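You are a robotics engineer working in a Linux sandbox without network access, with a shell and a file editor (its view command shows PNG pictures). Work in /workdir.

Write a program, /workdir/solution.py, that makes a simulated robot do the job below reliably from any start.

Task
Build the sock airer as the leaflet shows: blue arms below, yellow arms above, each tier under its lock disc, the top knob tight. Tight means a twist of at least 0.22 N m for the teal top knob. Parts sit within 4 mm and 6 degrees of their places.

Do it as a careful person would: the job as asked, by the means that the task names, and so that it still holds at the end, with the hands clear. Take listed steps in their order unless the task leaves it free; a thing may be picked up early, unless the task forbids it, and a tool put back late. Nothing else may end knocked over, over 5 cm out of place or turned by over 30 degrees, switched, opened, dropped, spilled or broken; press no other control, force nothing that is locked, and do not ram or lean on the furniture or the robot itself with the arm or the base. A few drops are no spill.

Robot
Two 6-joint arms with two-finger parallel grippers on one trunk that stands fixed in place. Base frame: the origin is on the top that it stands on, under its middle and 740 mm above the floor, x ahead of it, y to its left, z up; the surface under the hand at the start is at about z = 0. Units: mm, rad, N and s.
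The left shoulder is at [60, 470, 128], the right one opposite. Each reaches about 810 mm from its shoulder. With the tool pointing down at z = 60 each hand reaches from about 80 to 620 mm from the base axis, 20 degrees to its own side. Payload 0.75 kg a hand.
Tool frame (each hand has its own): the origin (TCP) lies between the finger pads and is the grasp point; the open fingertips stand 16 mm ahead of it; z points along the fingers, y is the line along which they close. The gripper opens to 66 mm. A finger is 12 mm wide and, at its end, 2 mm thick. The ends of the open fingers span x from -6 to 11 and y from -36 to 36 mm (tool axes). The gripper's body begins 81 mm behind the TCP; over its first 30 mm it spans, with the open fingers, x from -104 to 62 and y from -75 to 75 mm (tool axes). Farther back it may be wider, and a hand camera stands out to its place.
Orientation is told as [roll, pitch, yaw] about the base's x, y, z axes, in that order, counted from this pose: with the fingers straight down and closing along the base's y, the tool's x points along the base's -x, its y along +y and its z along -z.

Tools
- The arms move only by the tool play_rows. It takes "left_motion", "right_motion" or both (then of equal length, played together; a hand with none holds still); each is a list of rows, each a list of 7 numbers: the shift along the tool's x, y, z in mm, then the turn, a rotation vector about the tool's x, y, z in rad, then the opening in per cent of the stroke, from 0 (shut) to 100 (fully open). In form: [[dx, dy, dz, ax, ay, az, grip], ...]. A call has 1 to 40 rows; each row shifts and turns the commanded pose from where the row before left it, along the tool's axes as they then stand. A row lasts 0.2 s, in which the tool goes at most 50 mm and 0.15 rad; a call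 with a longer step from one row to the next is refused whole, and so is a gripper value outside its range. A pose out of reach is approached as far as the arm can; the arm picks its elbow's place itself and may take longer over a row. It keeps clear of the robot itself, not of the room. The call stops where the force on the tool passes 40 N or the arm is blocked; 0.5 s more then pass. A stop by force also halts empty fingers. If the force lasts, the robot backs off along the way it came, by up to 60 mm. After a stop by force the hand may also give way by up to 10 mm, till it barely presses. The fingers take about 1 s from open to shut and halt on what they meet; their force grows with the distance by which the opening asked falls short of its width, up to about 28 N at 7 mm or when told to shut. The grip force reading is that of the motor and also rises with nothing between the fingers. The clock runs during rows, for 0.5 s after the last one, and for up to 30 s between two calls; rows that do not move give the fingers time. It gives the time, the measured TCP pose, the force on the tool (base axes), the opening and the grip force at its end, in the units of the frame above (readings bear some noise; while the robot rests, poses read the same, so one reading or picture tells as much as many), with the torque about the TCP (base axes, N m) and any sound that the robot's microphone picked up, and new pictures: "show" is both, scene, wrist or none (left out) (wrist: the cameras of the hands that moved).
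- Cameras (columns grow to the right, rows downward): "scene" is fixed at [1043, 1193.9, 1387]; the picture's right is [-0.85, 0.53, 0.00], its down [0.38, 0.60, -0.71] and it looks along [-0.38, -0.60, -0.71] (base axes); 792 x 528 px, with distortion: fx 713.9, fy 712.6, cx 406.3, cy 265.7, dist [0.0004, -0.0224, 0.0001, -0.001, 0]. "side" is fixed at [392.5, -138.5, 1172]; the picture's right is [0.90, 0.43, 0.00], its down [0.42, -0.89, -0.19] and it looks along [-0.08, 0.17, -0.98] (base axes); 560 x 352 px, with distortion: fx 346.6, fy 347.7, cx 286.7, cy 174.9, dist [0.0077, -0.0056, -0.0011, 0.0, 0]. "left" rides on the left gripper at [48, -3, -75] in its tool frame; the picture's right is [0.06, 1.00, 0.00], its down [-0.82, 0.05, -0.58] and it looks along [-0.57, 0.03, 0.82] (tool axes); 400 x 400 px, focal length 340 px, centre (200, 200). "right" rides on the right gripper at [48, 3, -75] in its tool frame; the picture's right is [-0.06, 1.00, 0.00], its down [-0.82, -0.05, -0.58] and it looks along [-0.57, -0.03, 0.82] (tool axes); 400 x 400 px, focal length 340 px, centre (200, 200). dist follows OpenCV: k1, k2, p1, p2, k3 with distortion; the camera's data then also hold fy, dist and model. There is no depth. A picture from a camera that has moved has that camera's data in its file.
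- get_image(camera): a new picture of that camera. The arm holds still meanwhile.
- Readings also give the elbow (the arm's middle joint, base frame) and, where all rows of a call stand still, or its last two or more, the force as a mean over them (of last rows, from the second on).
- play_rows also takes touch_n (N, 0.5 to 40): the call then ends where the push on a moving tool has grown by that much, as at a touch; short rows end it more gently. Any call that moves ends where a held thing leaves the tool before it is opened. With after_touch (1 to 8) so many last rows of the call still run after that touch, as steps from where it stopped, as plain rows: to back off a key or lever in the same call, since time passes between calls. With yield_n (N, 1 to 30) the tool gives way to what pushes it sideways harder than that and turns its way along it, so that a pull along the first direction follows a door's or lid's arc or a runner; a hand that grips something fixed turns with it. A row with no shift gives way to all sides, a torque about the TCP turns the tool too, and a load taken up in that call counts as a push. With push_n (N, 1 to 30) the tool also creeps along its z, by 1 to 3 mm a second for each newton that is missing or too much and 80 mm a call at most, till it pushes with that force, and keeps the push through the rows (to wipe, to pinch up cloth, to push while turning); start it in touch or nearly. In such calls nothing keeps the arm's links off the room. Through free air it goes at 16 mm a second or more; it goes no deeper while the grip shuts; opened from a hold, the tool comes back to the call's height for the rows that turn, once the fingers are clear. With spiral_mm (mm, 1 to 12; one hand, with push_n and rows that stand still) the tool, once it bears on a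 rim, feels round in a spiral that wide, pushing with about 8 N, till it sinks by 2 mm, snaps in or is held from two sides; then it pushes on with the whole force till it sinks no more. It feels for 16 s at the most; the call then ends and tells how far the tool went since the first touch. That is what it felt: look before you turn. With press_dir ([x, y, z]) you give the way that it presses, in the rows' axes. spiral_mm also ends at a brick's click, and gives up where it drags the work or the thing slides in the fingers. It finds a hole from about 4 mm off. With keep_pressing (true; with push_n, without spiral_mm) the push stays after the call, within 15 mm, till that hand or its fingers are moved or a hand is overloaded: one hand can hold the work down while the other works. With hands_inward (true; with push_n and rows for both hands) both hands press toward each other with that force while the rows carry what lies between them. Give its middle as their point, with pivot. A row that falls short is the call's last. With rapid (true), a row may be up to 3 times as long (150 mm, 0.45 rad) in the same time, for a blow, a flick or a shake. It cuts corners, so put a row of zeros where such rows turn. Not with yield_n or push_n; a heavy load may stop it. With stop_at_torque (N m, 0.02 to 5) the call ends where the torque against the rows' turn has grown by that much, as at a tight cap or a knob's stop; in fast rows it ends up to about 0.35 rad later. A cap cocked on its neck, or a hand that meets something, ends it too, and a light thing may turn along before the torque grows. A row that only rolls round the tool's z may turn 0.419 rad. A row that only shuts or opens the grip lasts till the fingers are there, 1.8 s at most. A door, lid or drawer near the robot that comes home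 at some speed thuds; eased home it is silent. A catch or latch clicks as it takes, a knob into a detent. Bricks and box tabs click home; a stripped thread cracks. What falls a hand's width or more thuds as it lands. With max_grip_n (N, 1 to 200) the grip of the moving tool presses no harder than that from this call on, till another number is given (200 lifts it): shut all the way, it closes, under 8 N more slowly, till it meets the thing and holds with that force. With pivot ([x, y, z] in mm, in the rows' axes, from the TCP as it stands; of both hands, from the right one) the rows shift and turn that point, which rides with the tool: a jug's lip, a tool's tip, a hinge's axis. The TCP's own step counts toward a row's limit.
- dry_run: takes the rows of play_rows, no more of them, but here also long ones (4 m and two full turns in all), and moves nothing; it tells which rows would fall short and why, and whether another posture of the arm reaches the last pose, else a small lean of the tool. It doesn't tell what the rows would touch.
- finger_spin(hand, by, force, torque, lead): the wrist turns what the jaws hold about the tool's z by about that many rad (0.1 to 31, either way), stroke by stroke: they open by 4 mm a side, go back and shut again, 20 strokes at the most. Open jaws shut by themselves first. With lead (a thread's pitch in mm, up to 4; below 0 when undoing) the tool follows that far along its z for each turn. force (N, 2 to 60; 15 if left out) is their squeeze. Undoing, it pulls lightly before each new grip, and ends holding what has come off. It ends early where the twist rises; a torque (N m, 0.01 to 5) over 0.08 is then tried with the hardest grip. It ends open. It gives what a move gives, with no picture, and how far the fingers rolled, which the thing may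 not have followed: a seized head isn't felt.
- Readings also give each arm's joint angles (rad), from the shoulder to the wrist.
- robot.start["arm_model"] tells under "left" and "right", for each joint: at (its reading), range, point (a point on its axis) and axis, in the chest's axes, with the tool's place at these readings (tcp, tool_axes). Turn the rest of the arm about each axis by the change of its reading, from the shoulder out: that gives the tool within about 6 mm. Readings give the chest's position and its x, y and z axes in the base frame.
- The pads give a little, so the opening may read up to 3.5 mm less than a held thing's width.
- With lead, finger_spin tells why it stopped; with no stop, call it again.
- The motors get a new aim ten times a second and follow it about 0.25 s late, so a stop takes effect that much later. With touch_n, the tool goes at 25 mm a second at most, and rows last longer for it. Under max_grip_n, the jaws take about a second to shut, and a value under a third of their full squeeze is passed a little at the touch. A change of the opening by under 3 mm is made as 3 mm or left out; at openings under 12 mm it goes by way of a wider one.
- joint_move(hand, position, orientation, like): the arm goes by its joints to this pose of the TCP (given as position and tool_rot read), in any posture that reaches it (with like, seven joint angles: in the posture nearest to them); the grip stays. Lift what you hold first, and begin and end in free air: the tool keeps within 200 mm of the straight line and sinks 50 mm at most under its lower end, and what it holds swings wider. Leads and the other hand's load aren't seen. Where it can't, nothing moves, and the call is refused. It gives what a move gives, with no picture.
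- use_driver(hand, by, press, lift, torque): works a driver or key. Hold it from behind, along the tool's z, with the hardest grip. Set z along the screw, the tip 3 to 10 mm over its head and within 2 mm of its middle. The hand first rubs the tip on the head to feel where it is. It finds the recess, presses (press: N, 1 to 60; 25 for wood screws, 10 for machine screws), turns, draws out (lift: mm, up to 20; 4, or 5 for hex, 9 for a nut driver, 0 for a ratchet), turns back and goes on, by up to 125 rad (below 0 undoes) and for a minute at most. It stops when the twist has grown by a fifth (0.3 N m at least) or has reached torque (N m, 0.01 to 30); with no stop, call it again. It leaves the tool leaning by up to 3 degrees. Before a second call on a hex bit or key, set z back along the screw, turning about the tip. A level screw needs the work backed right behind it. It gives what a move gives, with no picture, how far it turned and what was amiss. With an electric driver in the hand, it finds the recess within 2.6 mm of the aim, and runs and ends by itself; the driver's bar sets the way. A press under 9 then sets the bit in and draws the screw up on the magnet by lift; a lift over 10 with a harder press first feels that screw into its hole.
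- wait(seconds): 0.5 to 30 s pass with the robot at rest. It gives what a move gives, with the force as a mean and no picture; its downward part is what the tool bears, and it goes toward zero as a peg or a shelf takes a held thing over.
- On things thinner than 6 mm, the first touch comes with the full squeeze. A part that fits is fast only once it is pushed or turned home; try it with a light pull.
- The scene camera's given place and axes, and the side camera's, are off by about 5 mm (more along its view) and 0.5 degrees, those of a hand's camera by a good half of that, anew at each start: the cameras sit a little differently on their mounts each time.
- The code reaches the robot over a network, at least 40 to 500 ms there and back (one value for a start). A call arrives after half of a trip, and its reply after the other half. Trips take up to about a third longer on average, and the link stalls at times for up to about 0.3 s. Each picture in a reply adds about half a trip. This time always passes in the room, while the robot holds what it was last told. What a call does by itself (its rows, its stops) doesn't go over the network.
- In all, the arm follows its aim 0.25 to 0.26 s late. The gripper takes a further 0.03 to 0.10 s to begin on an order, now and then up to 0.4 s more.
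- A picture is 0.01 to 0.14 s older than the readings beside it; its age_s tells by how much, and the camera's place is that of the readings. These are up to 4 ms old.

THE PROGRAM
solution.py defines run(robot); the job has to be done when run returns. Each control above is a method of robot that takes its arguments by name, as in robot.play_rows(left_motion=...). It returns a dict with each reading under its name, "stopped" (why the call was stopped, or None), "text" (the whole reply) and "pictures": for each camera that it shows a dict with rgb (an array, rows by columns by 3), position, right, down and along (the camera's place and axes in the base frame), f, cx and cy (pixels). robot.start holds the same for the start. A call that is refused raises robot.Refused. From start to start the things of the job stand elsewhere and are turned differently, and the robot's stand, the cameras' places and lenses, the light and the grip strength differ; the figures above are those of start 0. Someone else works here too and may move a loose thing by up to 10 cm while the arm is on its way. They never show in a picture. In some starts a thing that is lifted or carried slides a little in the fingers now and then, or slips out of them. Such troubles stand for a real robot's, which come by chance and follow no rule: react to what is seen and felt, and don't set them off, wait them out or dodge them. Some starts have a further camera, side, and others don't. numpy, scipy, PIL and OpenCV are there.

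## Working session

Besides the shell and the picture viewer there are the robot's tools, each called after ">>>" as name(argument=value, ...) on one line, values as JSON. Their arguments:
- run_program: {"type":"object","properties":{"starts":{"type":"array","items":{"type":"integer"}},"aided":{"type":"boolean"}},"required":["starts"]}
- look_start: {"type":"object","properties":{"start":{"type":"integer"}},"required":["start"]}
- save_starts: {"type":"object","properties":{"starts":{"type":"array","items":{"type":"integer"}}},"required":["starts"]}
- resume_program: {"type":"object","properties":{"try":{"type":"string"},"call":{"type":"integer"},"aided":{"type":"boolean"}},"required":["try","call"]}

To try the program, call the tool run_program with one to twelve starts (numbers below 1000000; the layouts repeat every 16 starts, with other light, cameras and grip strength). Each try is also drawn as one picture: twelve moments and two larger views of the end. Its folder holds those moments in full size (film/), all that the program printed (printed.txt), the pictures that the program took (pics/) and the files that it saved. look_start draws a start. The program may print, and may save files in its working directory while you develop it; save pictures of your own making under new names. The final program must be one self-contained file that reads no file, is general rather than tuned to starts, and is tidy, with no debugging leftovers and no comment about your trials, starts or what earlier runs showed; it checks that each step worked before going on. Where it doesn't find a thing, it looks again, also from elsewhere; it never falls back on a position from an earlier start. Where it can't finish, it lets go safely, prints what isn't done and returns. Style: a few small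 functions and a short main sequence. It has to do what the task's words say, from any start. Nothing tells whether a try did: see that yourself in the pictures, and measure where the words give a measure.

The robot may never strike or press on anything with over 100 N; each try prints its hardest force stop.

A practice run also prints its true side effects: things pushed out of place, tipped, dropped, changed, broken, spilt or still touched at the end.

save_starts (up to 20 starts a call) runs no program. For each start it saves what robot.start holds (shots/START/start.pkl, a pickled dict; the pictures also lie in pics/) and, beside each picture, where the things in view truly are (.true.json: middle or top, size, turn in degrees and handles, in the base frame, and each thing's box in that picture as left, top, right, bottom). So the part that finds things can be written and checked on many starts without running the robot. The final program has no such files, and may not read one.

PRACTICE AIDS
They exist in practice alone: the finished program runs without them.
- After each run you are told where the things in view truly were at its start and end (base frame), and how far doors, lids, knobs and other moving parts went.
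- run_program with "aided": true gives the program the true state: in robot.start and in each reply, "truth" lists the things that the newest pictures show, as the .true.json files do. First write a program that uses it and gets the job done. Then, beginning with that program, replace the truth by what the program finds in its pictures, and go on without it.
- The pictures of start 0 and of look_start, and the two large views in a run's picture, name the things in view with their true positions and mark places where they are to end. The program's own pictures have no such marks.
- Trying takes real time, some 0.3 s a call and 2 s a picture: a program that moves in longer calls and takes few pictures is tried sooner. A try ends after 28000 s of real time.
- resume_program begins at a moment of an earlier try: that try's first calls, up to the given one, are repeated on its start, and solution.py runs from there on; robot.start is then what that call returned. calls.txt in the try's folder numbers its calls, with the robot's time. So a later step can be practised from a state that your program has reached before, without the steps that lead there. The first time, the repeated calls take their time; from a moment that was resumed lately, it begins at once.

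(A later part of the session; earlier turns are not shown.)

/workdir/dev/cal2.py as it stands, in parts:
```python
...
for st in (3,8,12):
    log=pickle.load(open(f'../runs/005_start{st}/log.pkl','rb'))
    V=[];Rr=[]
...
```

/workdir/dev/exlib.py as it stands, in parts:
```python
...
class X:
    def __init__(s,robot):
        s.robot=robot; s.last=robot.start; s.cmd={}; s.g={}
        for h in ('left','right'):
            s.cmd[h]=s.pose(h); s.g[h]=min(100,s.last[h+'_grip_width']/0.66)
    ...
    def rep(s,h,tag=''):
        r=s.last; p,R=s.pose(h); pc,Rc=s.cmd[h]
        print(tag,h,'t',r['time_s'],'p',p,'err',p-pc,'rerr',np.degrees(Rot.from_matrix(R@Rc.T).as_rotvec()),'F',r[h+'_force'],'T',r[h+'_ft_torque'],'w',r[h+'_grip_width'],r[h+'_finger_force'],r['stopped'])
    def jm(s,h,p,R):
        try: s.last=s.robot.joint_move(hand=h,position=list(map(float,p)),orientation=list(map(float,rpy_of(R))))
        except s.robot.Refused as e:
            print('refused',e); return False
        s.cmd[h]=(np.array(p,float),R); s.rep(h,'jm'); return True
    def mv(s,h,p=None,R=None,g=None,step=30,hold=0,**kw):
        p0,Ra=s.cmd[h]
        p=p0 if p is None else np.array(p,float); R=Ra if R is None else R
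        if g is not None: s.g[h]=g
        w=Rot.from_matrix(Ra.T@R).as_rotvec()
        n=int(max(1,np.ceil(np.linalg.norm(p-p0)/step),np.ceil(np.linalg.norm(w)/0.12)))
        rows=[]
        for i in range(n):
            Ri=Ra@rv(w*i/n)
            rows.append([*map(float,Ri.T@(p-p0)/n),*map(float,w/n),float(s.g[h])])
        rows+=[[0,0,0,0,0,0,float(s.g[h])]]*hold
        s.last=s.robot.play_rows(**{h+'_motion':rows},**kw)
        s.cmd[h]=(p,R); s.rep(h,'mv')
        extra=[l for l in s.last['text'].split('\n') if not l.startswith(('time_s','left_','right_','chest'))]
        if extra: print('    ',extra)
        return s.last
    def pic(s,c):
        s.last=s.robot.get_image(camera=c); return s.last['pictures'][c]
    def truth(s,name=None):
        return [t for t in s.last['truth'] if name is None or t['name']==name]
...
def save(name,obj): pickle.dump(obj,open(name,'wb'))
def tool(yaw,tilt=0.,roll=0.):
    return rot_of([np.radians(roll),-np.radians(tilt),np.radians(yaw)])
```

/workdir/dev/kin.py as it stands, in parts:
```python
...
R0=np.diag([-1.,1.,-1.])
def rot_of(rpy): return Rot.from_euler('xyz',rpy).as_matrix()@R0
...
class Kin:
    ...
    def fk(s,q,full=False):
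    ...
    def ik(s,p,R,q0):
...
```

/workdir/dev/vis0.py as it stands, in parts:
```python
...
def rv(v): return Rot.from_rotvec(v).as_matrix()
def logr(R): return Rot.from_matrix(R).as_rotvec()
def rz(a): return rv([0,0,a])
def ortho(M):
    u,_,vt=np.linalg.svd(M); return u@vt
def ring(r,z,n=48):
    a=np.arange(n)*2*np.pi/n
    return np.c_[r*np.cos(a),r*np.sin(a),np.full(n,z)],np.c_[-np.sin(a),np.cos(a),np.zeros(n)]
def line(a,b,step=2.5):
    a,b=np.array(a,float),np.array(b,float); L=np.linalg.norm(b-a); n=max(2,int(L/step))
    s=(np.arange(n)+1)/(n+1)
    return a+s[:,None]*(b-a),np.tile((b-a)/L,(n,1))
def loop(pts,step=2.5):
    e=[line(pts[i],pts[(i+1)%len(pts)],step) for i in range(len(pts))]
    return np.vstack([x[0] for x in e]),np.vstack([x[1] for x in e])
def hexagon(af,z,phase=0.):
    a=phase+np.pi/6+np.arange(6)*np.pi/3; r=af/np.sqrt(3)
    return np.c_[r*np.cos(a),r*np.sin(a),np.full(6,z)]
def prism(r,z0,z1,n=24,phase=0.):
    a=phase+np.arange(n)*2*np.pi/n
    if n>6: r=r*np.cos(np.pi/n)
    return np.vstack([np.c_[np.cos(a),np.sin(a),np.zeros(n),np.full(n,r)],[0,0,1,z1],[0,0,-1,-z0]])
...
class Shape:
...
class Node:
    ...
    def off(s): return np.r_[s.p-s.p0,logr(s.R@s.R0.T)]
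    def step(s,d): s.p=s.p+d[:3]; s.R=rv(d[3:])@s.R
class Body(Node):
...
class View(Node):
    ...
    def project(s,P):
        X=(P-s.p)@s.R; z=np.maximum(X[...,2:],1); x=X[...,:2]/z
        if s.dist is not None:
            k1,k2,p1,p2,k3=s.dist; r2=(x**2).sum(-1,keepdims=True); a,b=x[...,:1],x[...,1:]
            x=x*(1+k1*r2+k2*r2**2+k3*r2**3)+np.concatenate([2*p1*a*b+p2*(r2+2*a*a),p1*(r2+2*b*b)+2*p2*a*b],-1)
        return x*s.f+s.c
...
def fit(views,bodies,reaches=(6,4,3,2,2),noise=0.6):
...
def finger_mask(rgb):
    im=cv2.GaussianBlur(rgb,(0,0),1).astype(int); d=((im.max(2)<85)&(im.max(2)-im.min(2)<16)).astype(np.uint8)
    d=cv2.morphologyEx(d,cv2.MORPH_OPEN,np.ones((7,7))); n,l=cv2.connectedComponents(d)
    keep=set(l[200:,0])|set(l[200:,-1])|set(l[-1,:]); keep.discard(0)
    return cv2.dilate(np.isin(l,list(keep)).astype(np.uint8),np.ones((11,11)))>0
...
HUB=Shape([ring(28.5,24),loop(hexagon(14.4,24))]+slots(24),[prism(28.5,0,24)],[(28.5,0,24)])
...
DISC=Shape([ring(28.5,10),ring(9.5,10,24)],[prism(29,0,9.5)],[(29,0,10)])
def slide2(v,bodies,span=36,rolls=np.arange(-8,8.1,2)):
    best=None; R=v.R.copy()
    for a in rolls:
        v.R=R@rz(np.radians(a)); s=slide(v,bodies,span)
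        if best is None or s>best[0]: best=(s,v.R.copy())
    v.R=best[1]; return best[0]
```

```bash
cd /workdir/dev; cat > cal3.py <<'E'
import pickle
from kin import *
from vis0 import logr,ortho
np.set_printoptions(precision=2,suppress=True,linewidth=190)
D=pickle.load(open('../tmp/cal.pkl','rb'))
def grav(P,A,p):
    # masses at points
    pts=[( (P[1]+P[2])/2,0.8,1),((P[2]+P[3])/2,0.35,2),((P[3]+P[4])/2,0.35,3),((P[4]+P[5])/2,0.1,4),(P[5]+0.1*(p-P[5]),0.7,5)]
    t=np.zeros(6)
    for c,m,j in pts:
        for i in range(j+1): t[i]+=A[i]@np.cross(c-P[i],[0,0,-9.81*m])/1000
    return t
for st,(s0,V,Rr,C) in D.items():
  for h in ('left','right'):
    k=Kin(s0,h); rows=[]
    for i,((R,p,Rn,pn),r) in enumerate(zip(V,Rr)):
        if r['hand']!=h: continue
        pt,Rt,P,A=k.fk(r[h+'_joint angles'],True)
        y=np.r_[p-pn,logr(R@Rn.T)]
        Jq=np.vstack([np.cross(A,pn-P).T,A.T]); tau=grav(P,A,pt)
        Jc=np.block([[Rt,np.zeros((3,3))],[np.zeros((3,3)),Rt]])
        rows.append((y,Jq,Jc,tau,C[6*i:6*i+6,6*i:6*i+6],r[h+'_joint angles']))
    d=np.pi/180
    def solve(nz,usetau):
        H=0;b=0; L=[]
        sig=np.r_[[2*d]*6,[3]*3,[.4*d]*3,[1e-6,.3*d,.5*d,2*d,2*d,1e-6] if usetau else [1e-6]*6]
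        for y,Jq,Jc,tau,Cv,q in rows:
            J=np.c_[Jq,Jc,Jq*tau]; S=Cv+np.diag([.3**2]*3+[(.1*d)**2]*3)+Jq@np.diag(nz**2)@Jq.T; W=np.linalg.inv(S)
            H=H+J.T@W@J; b=b+J.T@W@y; L.append((J,W,Jq,y,tau))
        x=np.linalg.solve(H+np.diag(sig**-2),b)
        res=np.array([y-J@x for J,W,Jq,y,tau in L]); dq=np.array([np.diag(nz**2)@Jq.T@W@(y-J@x) for J,W,Jq,y,tau in L])
        return x,res,dq,np.array([l[4] for l in L])
    for ut in (0,1):
        x,res,dq,tau=solve(np.array([.2,.2,.2,.3,.3,.3])*d,ut)
        print(st,h,len(rows),'off',x[:6]/d,'cam',x[6:9],x[9:12]/d,'c',x[13:17]/d,'| rms',res[:,:3].std(0),res[:,3:].std(0)/d)
    if st==12: print(np.c_[dq/d,tau[:,1:5]])
E
python3 cal3.py
```

```text
Traceback (most recent call last):
  File "/workdir/dev/cal3.py", line 18, in <module>
    pt,Rt,P,A=k.fk(r[h+'_joint angles'],True)
                   ~^^^^^^^^^^^^^^^^^^^
KeyError: 'left_joint angles'
```

```bash
cd /workdir/dev; python3 - <<'E'
import pickle
log=pickle.load(open('../runs/005_start12/log.pkl','rb'))
r=log[1]; print(r.keys()); print(r['text']); print({k:v for k,v in r['pictures']['left'].items() if k!='rgb'})
E
```

```text
dict_keys(['stopped', 'text', 'taken', 'truth', 'pictures', 'cmd'])
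taken
{'position': array([173.8, -51.7, 215.7]), 'right': array([-0.463 ,  0.8849,  0.0509]), 'down': array([0.8065, 0.3969, 0.4382]), 'along': array([ 0.3676,  0.2439, -0.8974]), 'f': 340.5, 'cx': 200.0, 'cy': 200.0, 'age_s': 0.034}
```

```bash
cd /workdir/dev; python3 - <<'E'
s=open('cal3.py').read()
s=s.replace("pt,Rt,P,A=k.fk(r[h+'_joint angles'],True)","""p0=s0['pictures'][h]; Rt0=rot_of(s0[h+'_tool_rot']); Cc=Rt0.T@ortho(np.array([p0['right'],p0['down'],p0['along']]).T); cc=Rt0.T@(p0['position']-np.array(s0[h+'_position']))
        Rt=Rn@Cc.T; q,e=k.ik(pn-Rt@cc,Rt,s0[h+'_joint angles']); r[h+'_joint angles']=q
        if e>1: print('ikfail'); continue
        pt,Rt,P,A=k.fk(q,True)""")
open('cal3.py','w').write(s)
E
python3 cal3.py
```

```text
3 left 14 off [-1.01 -0.36  0.    2.76  0.4  -1.61] cam [ 1.04 -1.53 -0.89] [-0.4   0.31  0.09] c [-0. -0.  0. -0.] | rms [1.63 1.78 1.32] [0.38 0.28 0.19]
3 left 14 off [-1.01 -0.32  0.15  2.76  0.37 -1.61] cam [ 1.02 -1.56 -1.  ] [-0.39  0.3   0.09] c [-0.01 -0.04  0.07 -0.4 ] | rms [1.64 1.78 1.29] [0.38 0.27 0.19]
3 right 13 off [-1.78  0.25  0.24  2.28  1.89 -4.32] cam [-0.72 -2.36 -2.17] [ 0.47  0.02 -0.14] c [-0.  0. -0. -0.] | rms [1.9  2.79 2.07] [0.6  0.29 0.45]
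3 right 13 off [-1.79  1.36 -1.    2.25  1.82 -4.33] cam [-0.89 -2.18 -2.59] [ 0.42 -0.11 -0.14] c [-0.16  0.38 -0.82 -1.01] | rms [1.97 2.78 1.76] [0.63 0.22 0.46]
8 left 9 off [ 1.41 -0.35  0.65 -2.47 -1.52  3.63] cam [ 1.44 -1.9  -0.71] [ 0.63  0.19 -0.12] c [0. 0. 0. 0.] | rms [3.45 2.56 1.17] [0.39 0.25 1.63]
8 left 9 off [ 1.41 -0.58  0.5  -2.44 -1.4   3.63] cam [ 1.72 -1.78 -0.59] [ 0.58  0.32 -0.12] c [0.03 0.03 0.54 1.04] | rms [3.4  2.51 1.17] [0.43 0.27 1.6 ]
8 right 11 off [ 0.49  0.22 -0.22 -0.97 -0.41  3.41] cam [ 1.66 -1.68 -1.36] [-0.11 -0.38  0.16] c [ 0.  0.  0. -0.] | rms [2.95 1.37 0.81] [0.19 0.17 1.45]
8 right 11 off [ 0.49 -0.1  -1.93 -1.   -0.38  3.41] cam [ 1.55 -1.61 -1.12] [-0.17 -0.39  0.16] c [ 0.05  0.47 -0.   -1.04] | rms [2.97 1.38 0.7 ] [0.22 0.15 1.43]
12 left 13 off [-1.33  0.32 -0.02  1.9   2.02 -3.92] cam [ 2.36  0.76 -3.23] [-0.29  0.33  0.14] c [-0. -0.  0.  0.] | rms [2.1  1.97 1.63] [0.35 0.41 0.23]
12 left 13 off [-1.33  0.8   0.57  1.91  2.   -3.93] cam [ 2.54  0.76 -3.42] [-0.3   0.4   0.14] c [-0.07 -0.16  0.51  0.73] | rms [2.13 2.   1.64] [0.32 0.4  0.24]
[[-0.14  0.02  0.14  0.07 -0.12 -0.22  7.73  3.53 -0.14 -0.02]
 [ 0.37 -0.16  0.13 -0.45  0.06  0.21  6.08  3.58  0.22  0.06]
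 [ 0.02  0.2  -0.16 -0.15  0.03 -0.04  8.36  3.41  0.04 -0.11]
 [-0.16 -0.2   0.42  0.1  -0.16 -0.26  7.12  3.26 -0.02 -0.28]
 [ 0.03 -0.25 -0.25  0.02  0.05 -0.09  8.17  3.4  -0.15 -0.08]
 [-0.2   0.08  0.11  0.31 -0.11 -0.23  6.94  3.64  0.35  0.12]
 [ 0.12  0.05 -0.22  0.13  0.19  0.02  6.95  3.59 -0.05  0.05]
 [-0.27  0.02  0.06  0.16 -0.11 -0.24  7.2   3.56 -0.12  0.02]
 [ 0.43  0.02 -0.02 -0.53 -0.03  0.66  7.69  3.39 -0.25 -0.16]
 [-0.13  0.06  0.09 -0.04 -0.15  0.08  6.71  3.71 -0.08  0.22]
 [-0.29  0.   -0.05  0.31  0.12 -0.46  7.98  3.26 -0.27 -0.18]
 [ 0.43  0.12 -0.39 -0.12  0.24  0.76  4.97  3.59 -0.07  0.1 ]
 [-0.23  0.04  0.13  0.22  0.04 -0.3   7.93  3.53 -0.03  0.12]]
12 right 14 off [ 0.73 -0.29  0.65 -1.04 -1.62  0.41] cam [-3.17  1.27  6.52] [-0.14  0.02 -0.  ] c [-0.  0.  0. -0.] | rms [1.47 1.38 1.83] [0.33 0.36 0.25]
12 right 14 off [ 0.72  0.02 -1.05 -1.01 -1.65  0.41] cam [-3.08  1.32  6.52] [-0.16  0.04 -0.  ] c [-0.05  0.49  0.45 -0.87] | rms [1.49 1.39 1.71] [0.36 0.32 0.25]
[[ 0.31 -0.27 -0.27 -0.66  0.51  0.18  6.37  3.52 -0.05  0.02]
 [-0.07 -0.03 -0.16  0.08  0.21 -0.01  6.25  3.4   0.06 -0.15]
 [-0.2   0.13  0.04  0.26 -0.2  -0.28  5.59  3.6   0.12  0.05]
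 [ 0.11  0.04 -0.1  -0.13  0.1   0.24  7.67  3.6  -0.26  0.06]
 [ 0.31  0.04  0.02 -0.46  0.11  0.3   7.88  3.73 -0.15  0.24]
 [ 0.2   0.06  0.08 -0.22 -0.06  0.25  8.03  3.38 -0.2  -0.06]
 [-0.21 -0.11  0.13  0.28 -0.14 -0.28  6.38  3.35 -0.31 -0.19]
 [-0.06 -0.14  0.22 -0.03 -0.01  0.25  5.94  3.71  0.34  0.16]
 [ 0.14  0.03  0.01 -0.12  0.02  0.21  7.27  3.46 -0.15  0.  ]
 [-0.14 -0.08  0.17  0.1  -0.22 -0.27  5.71  3.63  0.07  0.08]
 [ 0.14  0.14 -0.15  0.09 -0.28 -0.49  3.85  3.45 -0.22  0.05]
 [-0.28  0.08  0.13  0.27 -0.19 -0.13  6.97  3.27  0.18 -0.19]
 [-0.11 -0.1   0.17  0.3  -0.06  0.    6.78  3.52 -0.38 -0.02]
 [-0.14  0.2  -0.3   0.21  0.17  0.04  6.75  3.21 -0.23 -0.31]]
```

```bash
cd /workdir/dev; python3 - <<'E'
s=open('exlib.py').read()
s=s.replace("        print(tag,h,'t'","        s.log.append(dict(tag=tag,hand=h,cmd=s.cmd[h],**{k:v for k,v in r.items() if k not in('pictures',)}))\n        note(tag,h,'t'")
s=s.replace("if extra: print('    ',extra)","extra=[l for l in extra if 'joints allow' not in l and 'stops so far' not in l]\n        if extra: note('    ',extra)")
s=s.replace("print('refused',e)","note('refused',e)")
s=s.replace("s.robot=robot; s.last","s.log=[]; s.robot=robot; s.last")
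s=s.replace("s.last=s.robot.get_image(camera=c); return s.last['pictures'][c]","r=s.robot.get_image(camera=c); s.last=dict(s.last,**r); s.log.append(dict(tag='pic',hand=c,**s.last)); return r['pictures'][c]")
s+='''
def note(*a):
    with open('notes.txt','a') as f: print(*a,file=f)
'''
open('exlib.py','w').write(s)
E
cat > ex4.py <<'E'
def run(robot):
    x=X(robot)
    foot=np.array(x.truth('airer foot')[0]['centre'])
    x.mv('left',x.cmd['left'][0]*[1,1,0]+[0,0,280]); x.jm('left',[330,480,280],R0)
    h='right'; sh=np.array([60,-470,0.])
    u=(foot-sh)*[1,1,0]; u/=np.linalg.norm(u); t=np.cross([0,0,1],u); z=np.array([0,0,1.])
    az=np.degrees(np.arctan2(u[1],u[0]))
    for r,zz,pics in ((430,200,True),(500,200,False),(380,310,False),(330,60,False)):
        p=sh+u*r+z*zz
        if zz<100: p=np.array([200,-150,110.])
        x.jm(h,p+30*z,tool(az)); x.mv(h,p)
        for d,seq in ((t,[1]*6+[-1]*12+[1]*6),(u,[1.5]*10+[-1.5]*20+[1.5]*10),(z,[-1.5]*8+[3]*12+[-3]*8)):
            for i,s in enumerate(seq):
                x.mv(h,x.cmd[h][0]+d*s)
                if pics and (d is t or i%4==0): x.pic(h)
    save('log.pkl',[robot.start]+x.log)
E
cat kin.py exlib.py ex4.py > ../solution.py
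```

```text
(no output)
```

>>> run_program(starts=[3,8], aided=true)

```text
start 3: the program ran to its end; ended at 335 s after 419 calls; force stops 0; side effects: none; picture: runs/006_start3/film.png
truly, at the start (base frame, mm): airer foot middle [222.0, 1.0, 31.0], turned 180.0 degrees; teal drip dish middle [-1.0, -184.0, 15.0], turned 82.0 degrees; long airer pole middle [-16.0, 110.0, 111.0], turned 75.0 degrees; white hub middle [375.0, -45.0, 12.0], turned 153.0 degrees; long blue arm middle [380.0, -209.0, 33.0], turned 112.0 degrees; long blue arm middle [339.0, -225.0, 33.0], turned 112.0 degrees; long blue arm middle [299.0, -242.0, 33.0], turned 112.0 degrees; long blue arm middle [258.0, -258.0, 33.0], turned 112.0 degrees; long blue arm middle [217.0, -274.0, 33.0], turned 112.0 degrees; long blue arm middle [176.0, -291.0, 33.0], turned 112.0 degrees; grey lock disc middle [365.0, 53.0, 5.0], turned 77.0 degrees; short airer pole middle [2.0, 178.0, 88.0], turned 75.0 degrees; white hub middle [378.0, 150.0, 12.0], turned 62.0 degrees; short yellow arm middle [318.0, 358.0, 33.0], turned 107.0 degrees; short yellow arm middle [276.0, 345.0, 33.0], turned 107.0 degrees; short yellow arm middle [233.0, 333.0, 33.0], turned 107.0 degrees
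truly, at the end (base frame, mm): airer foot middle [222.0, 1.0, 31.0], turned 180.0 degrees; teal drip dish middle [-1.0, -184.0, 15.0], turned 82.0 degrees; long airer pole middle [-16.0, 110.0, 111.0], turned 75.0 degrees; white hub middle [375.0, -45.0, 12.0], turned 153.0 degrees; long blue arm middle [380.0, -209.0, 33.0], turned 112.0 degrees; long blue arm middle [339.0, -225.0, 33.0], turned 112.0 degrees; long blue arm middle [299.0, -242.0, 33.0], turned 112.0 degrees; long blue arm middle [258.0, -258.0, 33.0], turned 112.0 degrees; long blue arm middle [217.0, -274.0, 33.0], turned 112.0 degrees; long blue arm middle [176.0, -291.0, 33.0], turned 112.0 degrees; grey lock disc middle [365.0, 53.0, 5.0], turned 77.0 degrees; short airer pole middle [2.0, 178.0, 88.0], turned 75.0 degrees; white hub middle [378.0, 150.0, 12.0], turned 62.0 degrees; short yellow arm middle [318.0, 358.0, 33.0], turned 107.0 degrees; short yellow arm middle [276.0, 345.0, 33.0], turned 107.0 degrees; short yellow arm middle [233.0, 333.0, 33.0], turned 107.0 degrees

start 8: the program ran to its end; ended at 386 s after 419 calls; force stops 0; side effects: none; picture: runs/006_start8/film.png
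truly, at the start (base frame, mm): airer foot middle [197.0, 31.0, 31.0], turned 87.0 degrees; teal drip dish middle [26.0, -220.0, 15.0], turned 94.0 degrees; long airer pole middle [13.0, 143.0, 111.0], turned 89.0 degrees; white hub middle [411.0, -113.0, 12.0], turned -56.0 degrees; long blue arm middle [406.0, -269.0, 33.0], turned 88.0 degrees; long blue arm middle [362.0, -267.0, 33.0], turned 88.0 degrees; long blue arm middle [318.0, -266.0, 33.0], turned 88.0 degrees; long blue arm middle [274.0, -264.0, 33.0], turned 88.0 degrees; long blue arm middle [230.0, -262.0, 33.0], turned 88.0 degrees; long blue arm middle [186.0, -261.0, 33.0], turned 88.0 degrees; grey lock disc middle [408.0, -7.0, 5.0], turned -43.0 degrees; short airer pole middle [14.0, 213.0, 88.0], turned 89.0 degrees; white hub middle [400.0, 112.0, 12.0], turned 144.0 degrees; short yellow arm middle [405.0, 320.0, 33.0], turned 87.0 degrees; short yellow arm middle [361.0, 322.0, 33.0], turned 87.0 degrees; short yellow arm middle [317.0, 324.0, 33.0], turned 87.0 degrees
truly, at the end (base frame, mm): airer foot middle [197.0, 31.0, 31.0], turned 87.0 degrees; teal drip dish middle [26.0, -220.0, 15.0], turned 94.0 degrees; long airer pole middle [13.0, 143.0, 111.0], turned 89.0 degrees; white hub middle [411.0, -113.0, 12.0], turned -56.0 degrees; long blue arm middle [406.0, -269.0, 33.0], turned 88.0 degrees; long blue arm middle [362.0, -267.0, 33.0], turned 88.0 degrees; long blue arm middle [318.0, -266.0, 33.0], turned 88.0 degrees; long blue arm middle [274.0, -264.0, 33.0], turned 88.0 degrees; long blue arm middle [230.0, -262.0, 33.0], turned 88.0 degrees; long blue arm middle [186.0, -261.0, 33.0], turned 88.0 degrees; grey lock disc middle [408.0, -7.0, 5.0], turned -43.0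 degrees; short airer pole middle [14.0, 213.0, 88.0], turned 89.0 degrees; white hub middle [400.0, 112.0, 12.0], turned 144.0 degrees; short yellow arm middle [405.0, 320.0, 33.0], turned 87.0 degrees; short yellow arm middle [361.0, 322.0, 33.0], turned 87.0 degrees; short yellow arm middle [317.0, 324.0, 33.0], turned 87.0 degrees
```

```bash
cd /workdir/dev; python3 -c "import matplotlib; print(matplotlib.__version__)"; cat > plot.py <<'E'
import cv2,numpy as np
def plots(panels,cols,out='/workdir/tmp/a.png',W=400,H=230):
    ims=[]
    for title,series in panels:
        im=np.full((H,W,3),255,np.uint8)
        X=np.concatenate([s[0] for s in series]); Y=np.concatenate([s[1] for s in series])
        x0,x1,y0,y1=X.min(),X.max()+1e-9,Y.min(),Y.max()+1e-9
        f=lambda x,y:(int(45+(x-x0)/(x1-x0)*(W-55)),int(H-18-(y-y0)/(y1-y0)*(H-38)))
        for v in np.linspace(y0,y1,5):
            cv2.line(im,f(x0,v),f(x1,v),(225,225,225)); cv2.putText(im,'%.3g'%v,(0,f(x0,v)[1]+4),0,0.35,(0,0,0))
        for v in np.linspace(x0,x1,5): cv2.putText(im,'%.3g'%v,(f(v,y0)[0]-14,H-3),0,0.35,(0,0,0))
        for k,s in enumerate(series):
            c=[(200,0,0),(0,0,220),(0,150,0),(0,0,0),(200,0,200),(0,160,220)][k%6]; pts=[f(a,b) for a,b in zip(s[0],s[1])]
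            if len(s)<3:
                for a,b in zip(pts,pts[1:]): cv2.line(im,a,b,c,1,cv2.LINE_AA)
            for a in pts: cv2.circle(im,a,2,c,-1)
        cv2.putText(im,title,(48,12),0,0.42,(0,0,0)); ims.append(im)
    while len(ims)%cols: ims.append(np.full((H,W,3),255,np.uint8))
    cv2.imwrite(out,np.vstack([np.hstack(ims[i:i+cols]) for i in range(0,len(ims),cols)]))
E
cat > an4.py <<'E'
import pickle
from kin import *
from plot import plots
P=[]
for st in (3,8):
    log=pickle.load(open(f'../runs/006_start{st}/log.pkl','rb')); s0=log[0]; k=Kin(s0,'right')
    L=[r for r in log[1:] if r['tag']!='pic' and r['hand']=='right']
    idx=[i for i,r in enumerate(L) if r['tag']=='jm']+[len(L)]
    for a,b in list(zip(idx,idx[1:]))[:4 if st==3 else 1]:
        S=L[a+1:b]; qc=[];qm=[]
        for r in S:
            qc.append(k.ik(*r['cmd'],r['right_joint angles'])[0]); qm.append(k.ik(np.array(r['right_position']),rot_of(r['right_tool_rot']),r['right_joint angles'])[0])
        qc=np.array(qc)*1e3; qm=np.array(qm)*1e3; n=np.arange(len(S))
        for j in (0,1,3,5):
            P.append((f'st{st} joint {j} cmd/meas mrad',[(n,qc[:,j]-qc[0,j]),(n,qm[:,j]-qc[0,j])]))
plots(P,4)
E
python3 an4.py
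```

```text
Traceback (most recent call last):
  File "<string>", line 1, in <module>
    import matplotlib; print(matplotlib.__version__)
    ^^^^^^^^^^^^^^^^^
ModuleNotFoundError: No module named 'matplotlib'
```

View /workdir/tmp/a.png

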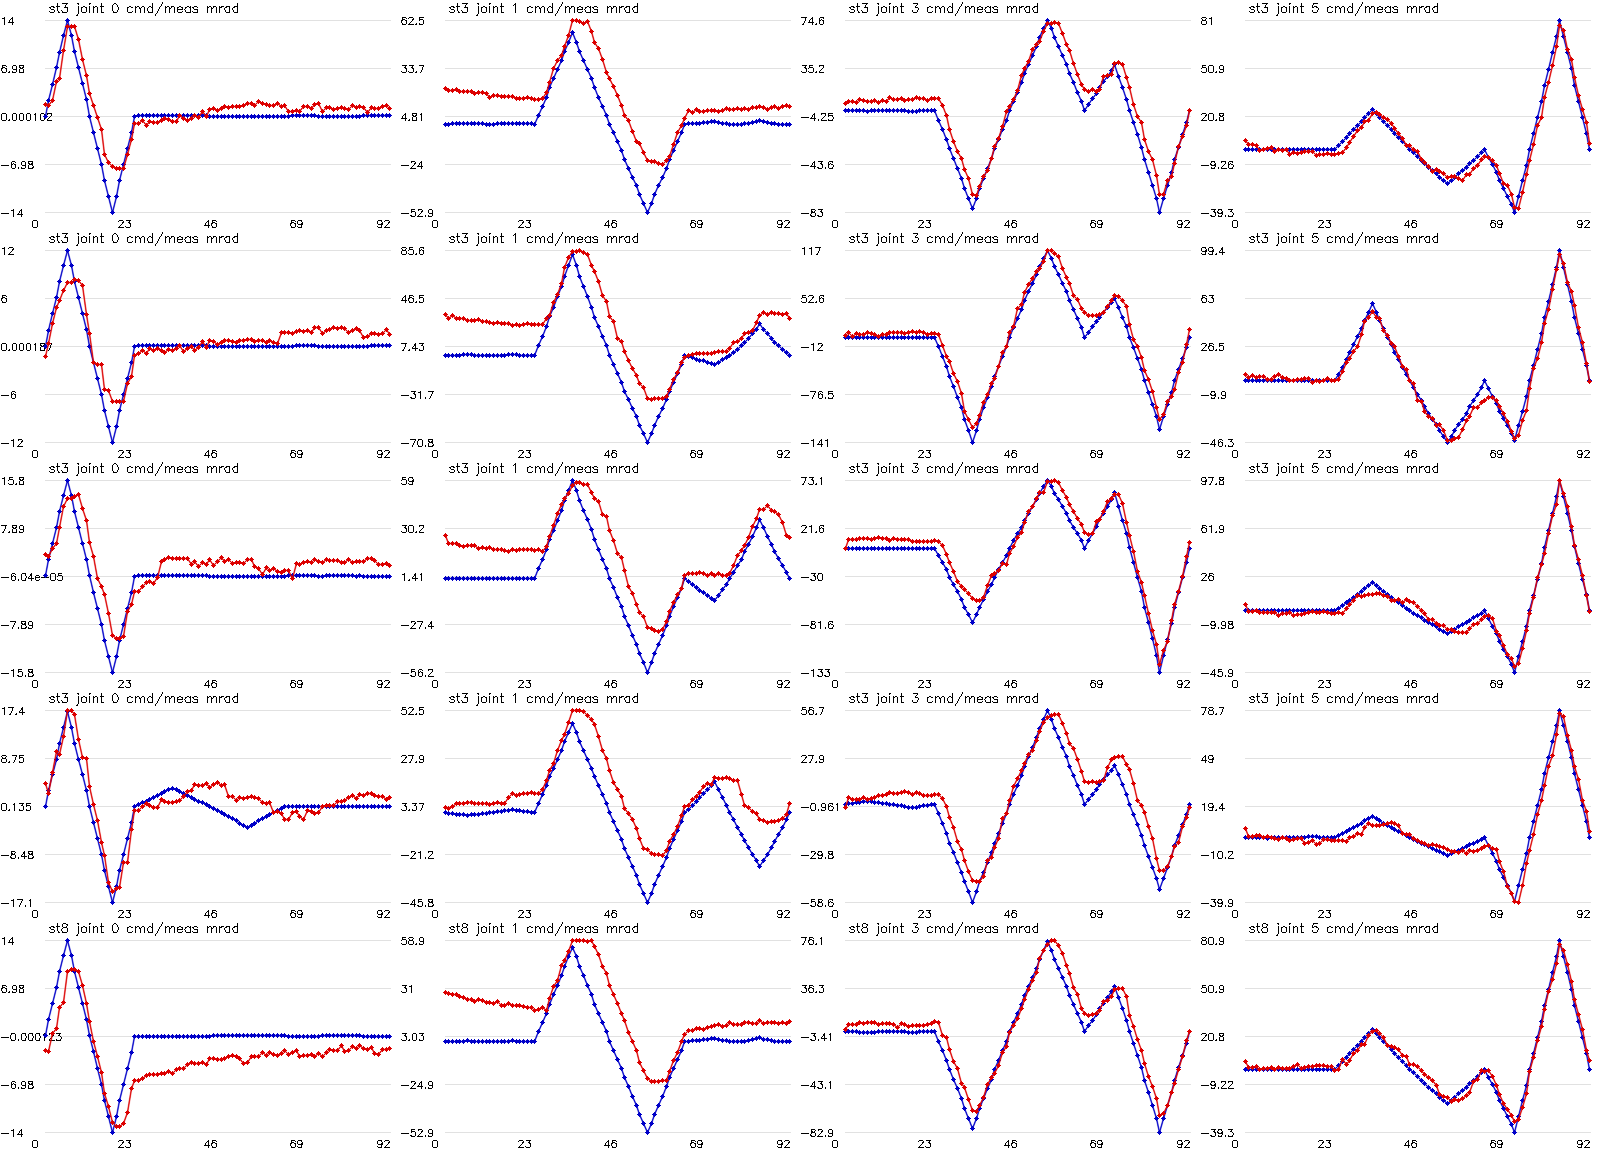

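```bash
cd /workdir/dev; cat > an4b.py <<'E'
import pickle
from kin import *
from vis0 import *
from plot import plots
FOOT=Shape([ring(90,18,120),ring(88,20,120),ring(14.2,32,24),loop(hexagon(10.8,62))],[prism(90,0,18,48),prism(88,0,20,48),prism(14.5,20,31),prism(6.5,30,60,6)],[(15,20,31),(90,0,18)])
def bodies(tr):
    B=[]
    for t in tr:
        sh={'airer foot':FOOT,'white hub':HUB,'grey lock disc':DISC}.get(t['name'])
        if sh: B.append(Body(sh,rz(np.radians(t['yaw'])),t['centre'][:2]+[0]))
    return B
P=[]
for st in (3,8):
    log=pickle.load(open(f'../runs/006_start{st}/log.pkl','rb')); s0=log[0]; k=Kin(s0,'right')
    L=[r for r in log[1:] if r['tag']=='pic']; B=bodies(s0['truth']); prev=None; O=[];U=[];N=[]
    for r in L:
        v=View(r['pictures']['right']); v.mask=finger_mask(v.rgb)
        if prev is None: slide2(v,B)
        else: v.step(prev)
        fit([v],B,(8,6,4,3,2,2)); prev=v.off()
        c=v.R0@np.array([0,-4,89.])+v.p0; ct=v.R@np.array([0,-4,89.])+v.p
        az=np.arctan2(c[1]+470,c[0]-60); Q=rz(az)
        O.append(np.r_[(ct-c)@Q,np.degrees(prev[3:]@Q)]); U.append(v.project(B[0].p+[0,0,20])); v.R,v.p=v.R0,v.p0; N.append(v.project(B[0].p+[0,0,20]))
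    O=np.array(O);U=np.array(U);N=np.array(N); n=np.arange(len(O))
    P+=[('true-read tcp r,t,z mm',[(n,O[:,i]-O[:,i].mean()) for i in range(3)]),('rot r,t,z deg',[(n,O[:,i]-O[:,i].mean()) for i in range(3,6)]),('u true/read',[(n[:24],U[:24,0]-U[0,0]),(n[:24],N[:24,0]-N[0,0])]),('true-read px',[(n,(U-N)[:,i]-(U-N)[0,i]) for i in range(2)])]
plots(P,4)
E
python3 an4b.py
```

```text
(no output)
```

View /workdir/tmp/a.png

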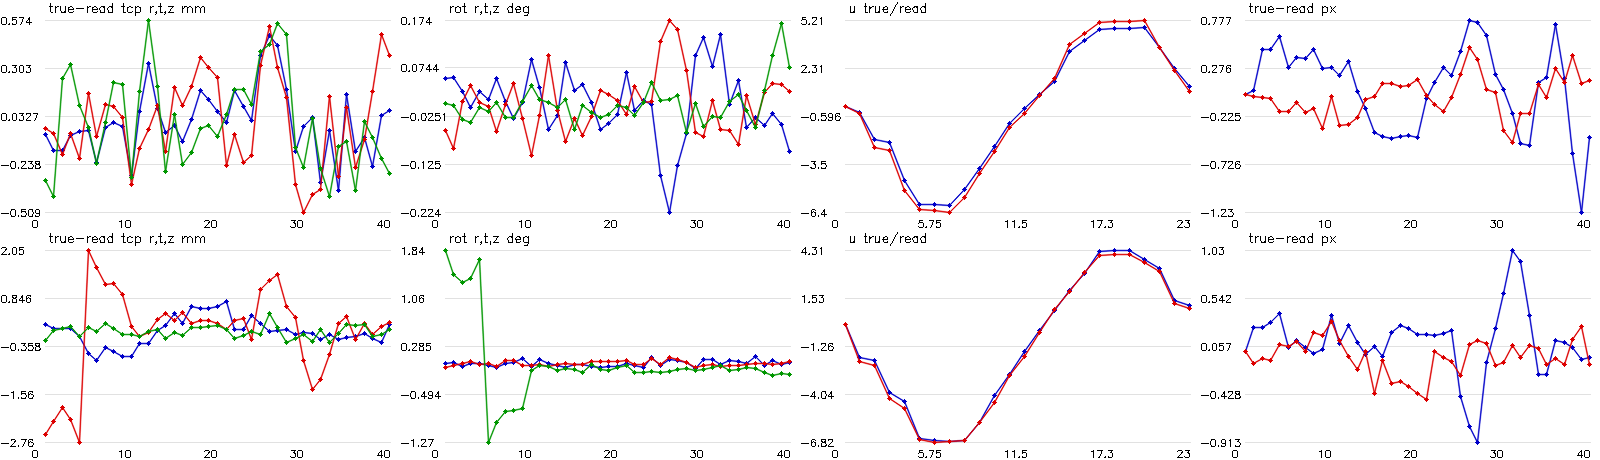

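```bash
cd /workdir/dev; cat > cal4.py <<'E'
import pickle,sys
from vis0 import *
from kin import Kin,rot_of
np.set_printoptions(precision=2,suppress=True,linewidth=190)
FOOT=Shape([ring(90,18,120),ring(88,20,120),ring(14.2,32,24),loop(hexagon(10.8,61.5))],[prism(90,0,18,48),prism(88,0,20,48),prism(14.5,20,31),prism(6.5,30,60,6)],[(15,20,31),(90,0,18)])
def bodies(tr):
    B=[]
    for t in tr:
        sh={'airer foot':FOOT,'white hub':HUB,'grey lock disc':DISC}.get(t['name'])
        if sh: B.append(Body(sh,rz(np.radians(t['yaw'])),t['centre'][:2]+[0],[.3,.3,1e-3],[1e-3,1e-3,.3]))
    return B
D=pickle.load(open('../tmp/cal.pkl','rb')); d=np.pi/180
def grav(P,A,p):
    pts=[( (P[1]+P[2])/2,0.8,1),((P[2]+P[3])/2,0.35,2),((P[3]+P[4])/2,0.35,3),((P[4]+P[5])/2,0.1,4),(P[5]+0.1*(p-P[5]),0.7,5)]
    t=np.zeros(6)
    for c,m,j in pts:
        for i in range(j+1): t[i]+=A[i]@np.cross(c-P[i],[0,0,-9.81*m])/1000
    return t
groups={'off':[2*d]*6,'cam':[3]*3+[.4*d]*3,'tau':[1e-6,.3*d,.5*d,2*d,2*d,1e-6],'base':[3]*3+[.5*d,.5*d,1e-6],'link':[3]*6,'gain':[.02]*6,'axis':[.5*d]*6}
def model(x,k,q,Rn,pn):
    R=np.eye(3);t=np.zeros(3)
    pt,Rt,P,A=k.fk(q,True); tau=grav(P,A,pt); qq=q[k.idx]
    dq=x[:6]+x[12:18]*tau+x[30:36]*(qq-k.at[k.idx])
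    p=pn+Rt@x[6:9]; Rc=rv(Rt@x[9:12])@Rn
    up=(P[2]-P[1])/306; fo=(P[4]-P[2])/300; zz=np.array([0,0,1.])
    p=p+up*x[24]+fo*x[25]+A[1]*x[26]+A[4]*x[27]+np.cross(A[1],zz)*x[28]+np.cross(A[4],A[5])*x[29]
    ex={1:np.cross(A[1],zz)*x[36],2:up*x[37]+np.cross(up,A[1])*x[38],4:np.cross(A[3],A[4])*x[39],5:np.cross(A[4],A[5])*x[40],3:np.cross(A[2],A[3])*x[41]}
    for i in range(5,-1,-1):
        Ri=rv(ex.get(i,np.zeros(3)))@rv(A[i]*dq[i]); p=Ri@(p-P[i])+P[i]; Rc=Ri@Rc
    Rb=rv(x[21:24]); return Rb@Rc,Rb@(p-P[0])+P[0]+x[18:21]
for st in (3,8,12):
  log=pickle.load(open(f'../runs/005_start{st}/log.pkl','rb')); s0=log[0]
  for h in ('left','right'):
    k=Kin(s0,h); V=[];Q=[]; seed=[]
    p0=s0['pictures'][h]; Rt0=rot_of(s0[h+'_tool_rot']); Cc=Rt0.T@ortho(np.array([p0['right'],p0['down'],p0['along']]).T); cc=Rt0.T@(p0['position']-np.array(s0[h+'_position']))
    for r in log[1:29]:
        if h not in r['pictures']: continue
        v=View(r['pictures'][h]); v.mask=finger_mask(v.rgb); Rt=v.R@Cc.T; q,e=k.ik(v.p-Rt@cc,Rt,s0[h+'_joint angles'])
        if e>1: continue
        v.nom=(v.R.copy(),v.p.copy()); v.q=q; V.append(v); v.ok=False
        for (R,p,Rn,pn) in D[st][1]:
            if np.linalg.norm(pn-v.p)<0.01: v.R,v.p=R,p; v.ok=True
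    B=bodies(s0['truth'])
    def solve(use,V,obs,loose):
        sig=np.concatenate([np.array(s) if g in use else np.full(6,1e-6) for g,s in groups.items()]); x=np.zeros(len(sig))
        for it in range(4):
            H=np.diag(sig**-2); b=-H@x; chi=[]; rs=[]
            for v,C in zip(V,obs):
                def dev(x):
                    R,p=model(x,k,v.q,*v.nom); return np.r_[v.p-p,logr(v.R@R.T)]
                y=dev(x); J=np.stack([(y-dev(x+1e-4*e))*1e4 if s>1e-5 else np.zeros(6) for e,s in zip(np.eye(len(x)),sig)],1)
                W=np.linalg.inv(C*4+np.diag([.3**2]*3+[(.05*d)**2]*3)); c=y@W@y; chi.append(c); W=W/(1+c/loose)
                H+=J.T@W@J; b+=J.T@W@y; rs.append(y)
            x=x+np.linalg.solve(H,b)
        return x,np.array(chi),np.array(rs)
    def covs(V): 
        o=[]
        for v in V: o.append(fit([v],bodies(s0['truth']),(4,3,2,2))[1][:6,:6])
        return o
    ok=[v for v in V if v.ok]; x,chi,_=solve(('off','cam'),ok,covs(ok),20)
    for v in V:
        v.R,v.p=model(x,k,v.q,*v.nom); v.R0,v.p0=v.R.copy(),v.p.copy(); v.sig=np.r_[[4]*3,[1*d]*3]
    obs=covs(V)
    for use in (('off','cam'),('off','cam','tau'),('off','cam','tau','base'),('off','cam','tau','link'),('off','cam','tau','gain'),('off','cam','tau','axis'),tuple(groups)):
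        x,chi,rs=solve(use,V,obs,50)
        print(st,h,len(V),use[-1],'chi',np.median(chi).round(1),chi.mean().round(1),rs[:,:3].std(0),rs[:,3:].std(0)/d,(x/np.r_[[d]*6,[1]*3,[d]*3,[d]*6,[1]*3,[d]*3,[1]*6,[.01]*6,[d]*6]).reshape(-1,6)[list(groups).index(use[-1])])
E
time python3 cal4.py
```

```text
3 left 14 cam chi 2.4 2.5 [0.7  0.71 0.66] [0.13 0.15 0.17] [ 3.71 -1.37 -2.32 -0.28  0.05  0.08]
3 left 14 tau chi 1.9 2.2 [0.72 0.7  0.68] [0.12 0.15 0.17] [ 0.    0.02 -0.04  0.11  0.05  0.  ]
3 left 14 base chi 1.7 1.7 [0.63 0.7  0.59] [0.12 0.14 0.16] [-0.27  0.08 -0.08 -0.41  0.01  0.  ]
3 left 14 link chi 1.8 2.0 [0.7  0.72 0.64] [0.12 0.15 0.17] [-0.52 -0.87 -0.22  0.61  0.87 -0.33]
3 left 14 gain chi 1.9 2.1 [0.7  0.71 0.66] [0.12 0.15 0.15] [ 0.04  0.26 -0.16  0.22 -0.1   0.06]
3 left 14 axis chi 2.0 2.0 [0.71 0.71 0.68] [0.13 0.15 0.14] [-0.06 -0.17 -0.01  0.01 -0.06  0.08]
3 left 14 axis chi 1.2 1.4 [0.65 0.67 0.56] [0.12 0.13 0.1 ] [ 0.03 -0.08  0.15 -0.01  0.07  0.22]
3 right 14 cam chi 6.5 8.2 [1.57 1.26 0.96] [0.36 0.2  0.25] [-0.43 -2.57  0.03  0.12 -0.04 -0.12]
3 right 14 tau chi 5.9 7.7 [1.55 1.28 0.79] [0.38 0.17 0.26] [ 0.   -0.04 -0.12 -0.23  0.06  0.  ]
3 right 14 base chi 2.1 2.8 [1.04 1.02 0.62] [0.28 0.11 0.24] [ 9.23 -3.05 -2.13  0.3  -0.12  0.  ]
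3 right 14 link chi 4.7 5.8 [1.35 1.4  0.64] [0.32 0.14 0.27] [-1.92  0.23 -3.34 -0.33  1.    1.84]
3 right 14 gain chi 6.6 7.4 [1.47 1.33 0.79] [0.38 0.17 0.2 ] [-0.27  0.59 -0.09 -0.82 -0.    0.11]
3 right 14 axis chi 5.3 6.1 [1.62 1.43 0.76] [0.37 0.15 0.23] [0.14 0.58 0.26 0.3  0.05 0.01]
3 right 14 axis chi 1.3 1.7 [0.66 1.18 0.53] [0.28 0.09 0.11] [ 0.    0.29 -0.07  0.09 -0.02  0.24]
8 left 14 cam chi 7.6 10.9 [1.96 1.64 1.05] [0.36 0.49 0.21] [ 3.55 -2.44 -0.81  0.35 -0.04 -0.1 ]
8 left 14 tau chi 7.7 10.4 [1.98 1.69 1.07] [0.37 0.48 0.21] [ 0.   -0.    0.04  0.35  0.22  0.  ]
8 left 14 base chi 3.9 7.3 [1.75 1.47 1.06] [0.32 0.47 0.2 ] [-2.91  0.62 -1.29  0.25 -0.46  0.  ]
8 left 14 link chi 4.3 8.3 [1.72 1.45 0.91] [0.32 0.47 0.22] [-0.07  1.73 -3.03 -0.3  -3.22 -2.26]
8 left 14 gain chi 6.5 10.0 [1.97 1.64 0.99] [0.35 0.49 0.21] [ 0.62  0.    0.61 -0.02  0.98  0.07]
8 left 14 axis chi 6.3 8.7 [1.76 1.74 0.96] [0.36 0.46 0.22] [ 0.51 -0.42  0.06 -0.01  0.11  0.23]
8 left 14 axis chi 2.9 6.1 [1.6  1.35 0.94] [0.29 0.44 0.2 ] [ 0.19 -0.36 -0.18 -0.02  0.05 -0.1 ]
8 right 14 cam chi 1.9 2.4 [0.96 0.59 0.62] [0.1  0.18 0.09] [ 1.53 -1.66 -0.15 -0.51 -0.2   0.19]
8 right 14 tau chi 1.8 2.4 [0.98 0.6  0.62] [0.1  0.19 0.09] [ 0.   -0.   -0.02  0.1   0.11  0.  ]
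8 right 14 base chi 0.9 1.6 [0.86 0.48 0.56] [0.09 0.17 0.07] [-2.86  0.91 -1.55 -0.12  0.26  0.  ]
8 right 14 link chi 1.3 1.9 [0.9  0.54 0.5 ] [0.1  0.18 0.09] [-0.55  2.02  0.82 -0.4  -0.97  1.01]
8 right 14 gain chi 1.9 2.2 [0.97 0.6  0.58] [0.1  0.18 0.08] [ 0.25 -0.21  0.44  0.08  0.45  0.02]
8 right 14 axis chi 1.5 1.9 [0.95 0.55 0.61] [0.11 0.18 0.07] [-0.01  0.08 -0.1  -0.3  -0.08 -0.04]
8 right 14 axis chi 0.7 1.3 [0.82 0.43 0.5 ] [0.09 0.16 0.05] [ 0.01  0.06  0.01 -0.16 -0.03 -0.08]
12 left 14 cam chi 5.1 8.2 [0.92 1.12 1.43] [0.19 0.2  0.23] [ 3.56  0.73 -3.51 -0.2   0.04  0.15]
12 left 14 tau chi 4.3 7.6 [0.92 1.06 1.44] [0.17 0.21 0.23] [ 0.   -0.02  0.04 -0.35 -0.43  0.  ]
12 left 14 base chi 2.1 3.2 [0.77 1.22 0.79] [0.18 0.16 0.24] [ 6.1   1.94 -0.26  0.07 -0.7   0.  ]
12 left 14 link chi 4.7 6.9 [1.   1.1  1.38] [0.18 0.21 0.23] [ 2.17  0.98  1.2  -1.34 -1.61 -0.77]
12 left 14 gain chi 4.8 6.9 [0.95 1.02 1.33] [0.17 0.21 0.23] [0.38 1.41 0.67 0.69 0.42 0.02]
12 left 14 axis chi 4.2 7.4 [0.95 1.09 1.43] [0.17 0.21 0.23] [0.08 0.03 0.09 0.05 0.11 0.07]
12 left 14 axis chi 1.8 2.5 [0.8  1.18 0.65] [0.17 0.15 0.21] [-0.08 -0.05  0.17  0.13  0.03  0.21]
12 right 14 cam chi 5.9 5.7 [1.4  1.37 0.69] [0.27 0.25 0.2 ] [-3.75  0.24  7.47 -0.32  0.07  0.01]
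12 right 14 tau chi 5.0 5.3 [1.41 1.36 0.7 ] [0.28 0.25 0.19] [0.   0.03 0.11 0.28 0.08 0.  ]
12 right 14 base chi 4.1 4.2 [1.17 1.3  0.72] [0.27 0.23 0.22] [-2.59 -0.61 -3.11 -0.03 -0.17  0.  ]
12 right 14 link chi 4.0 4.2 [1.21 1.32 0.62] [0.27 0.23 0.2 ] [-0.75 -0.63  2.2   0.7  -1.42  0.6 ]
12 right 14 gain chi 4.7 4.8 [1.27 1.31 0.62] [0.28 0.26 0.17] [ 0.05  0.53 -0.42  0.05 -0.2   0.09]
12 right 14 axis chi 4.3 4.5 [1.36 1.35 0.71] [0.29 0.23 0.18] [ 0.03 -0.17 -0.28  0.02  0.15  0.35]
12 right 14 axis chi 2.8 3.3 [1.07 1.23 0.58] [0.27 0.22 0.15] [-0.12 -0.12 -0.07  0.06 -0.12  0.11]
real	1m0.950s
user	1m0.447s
sys	0m0.261s
```

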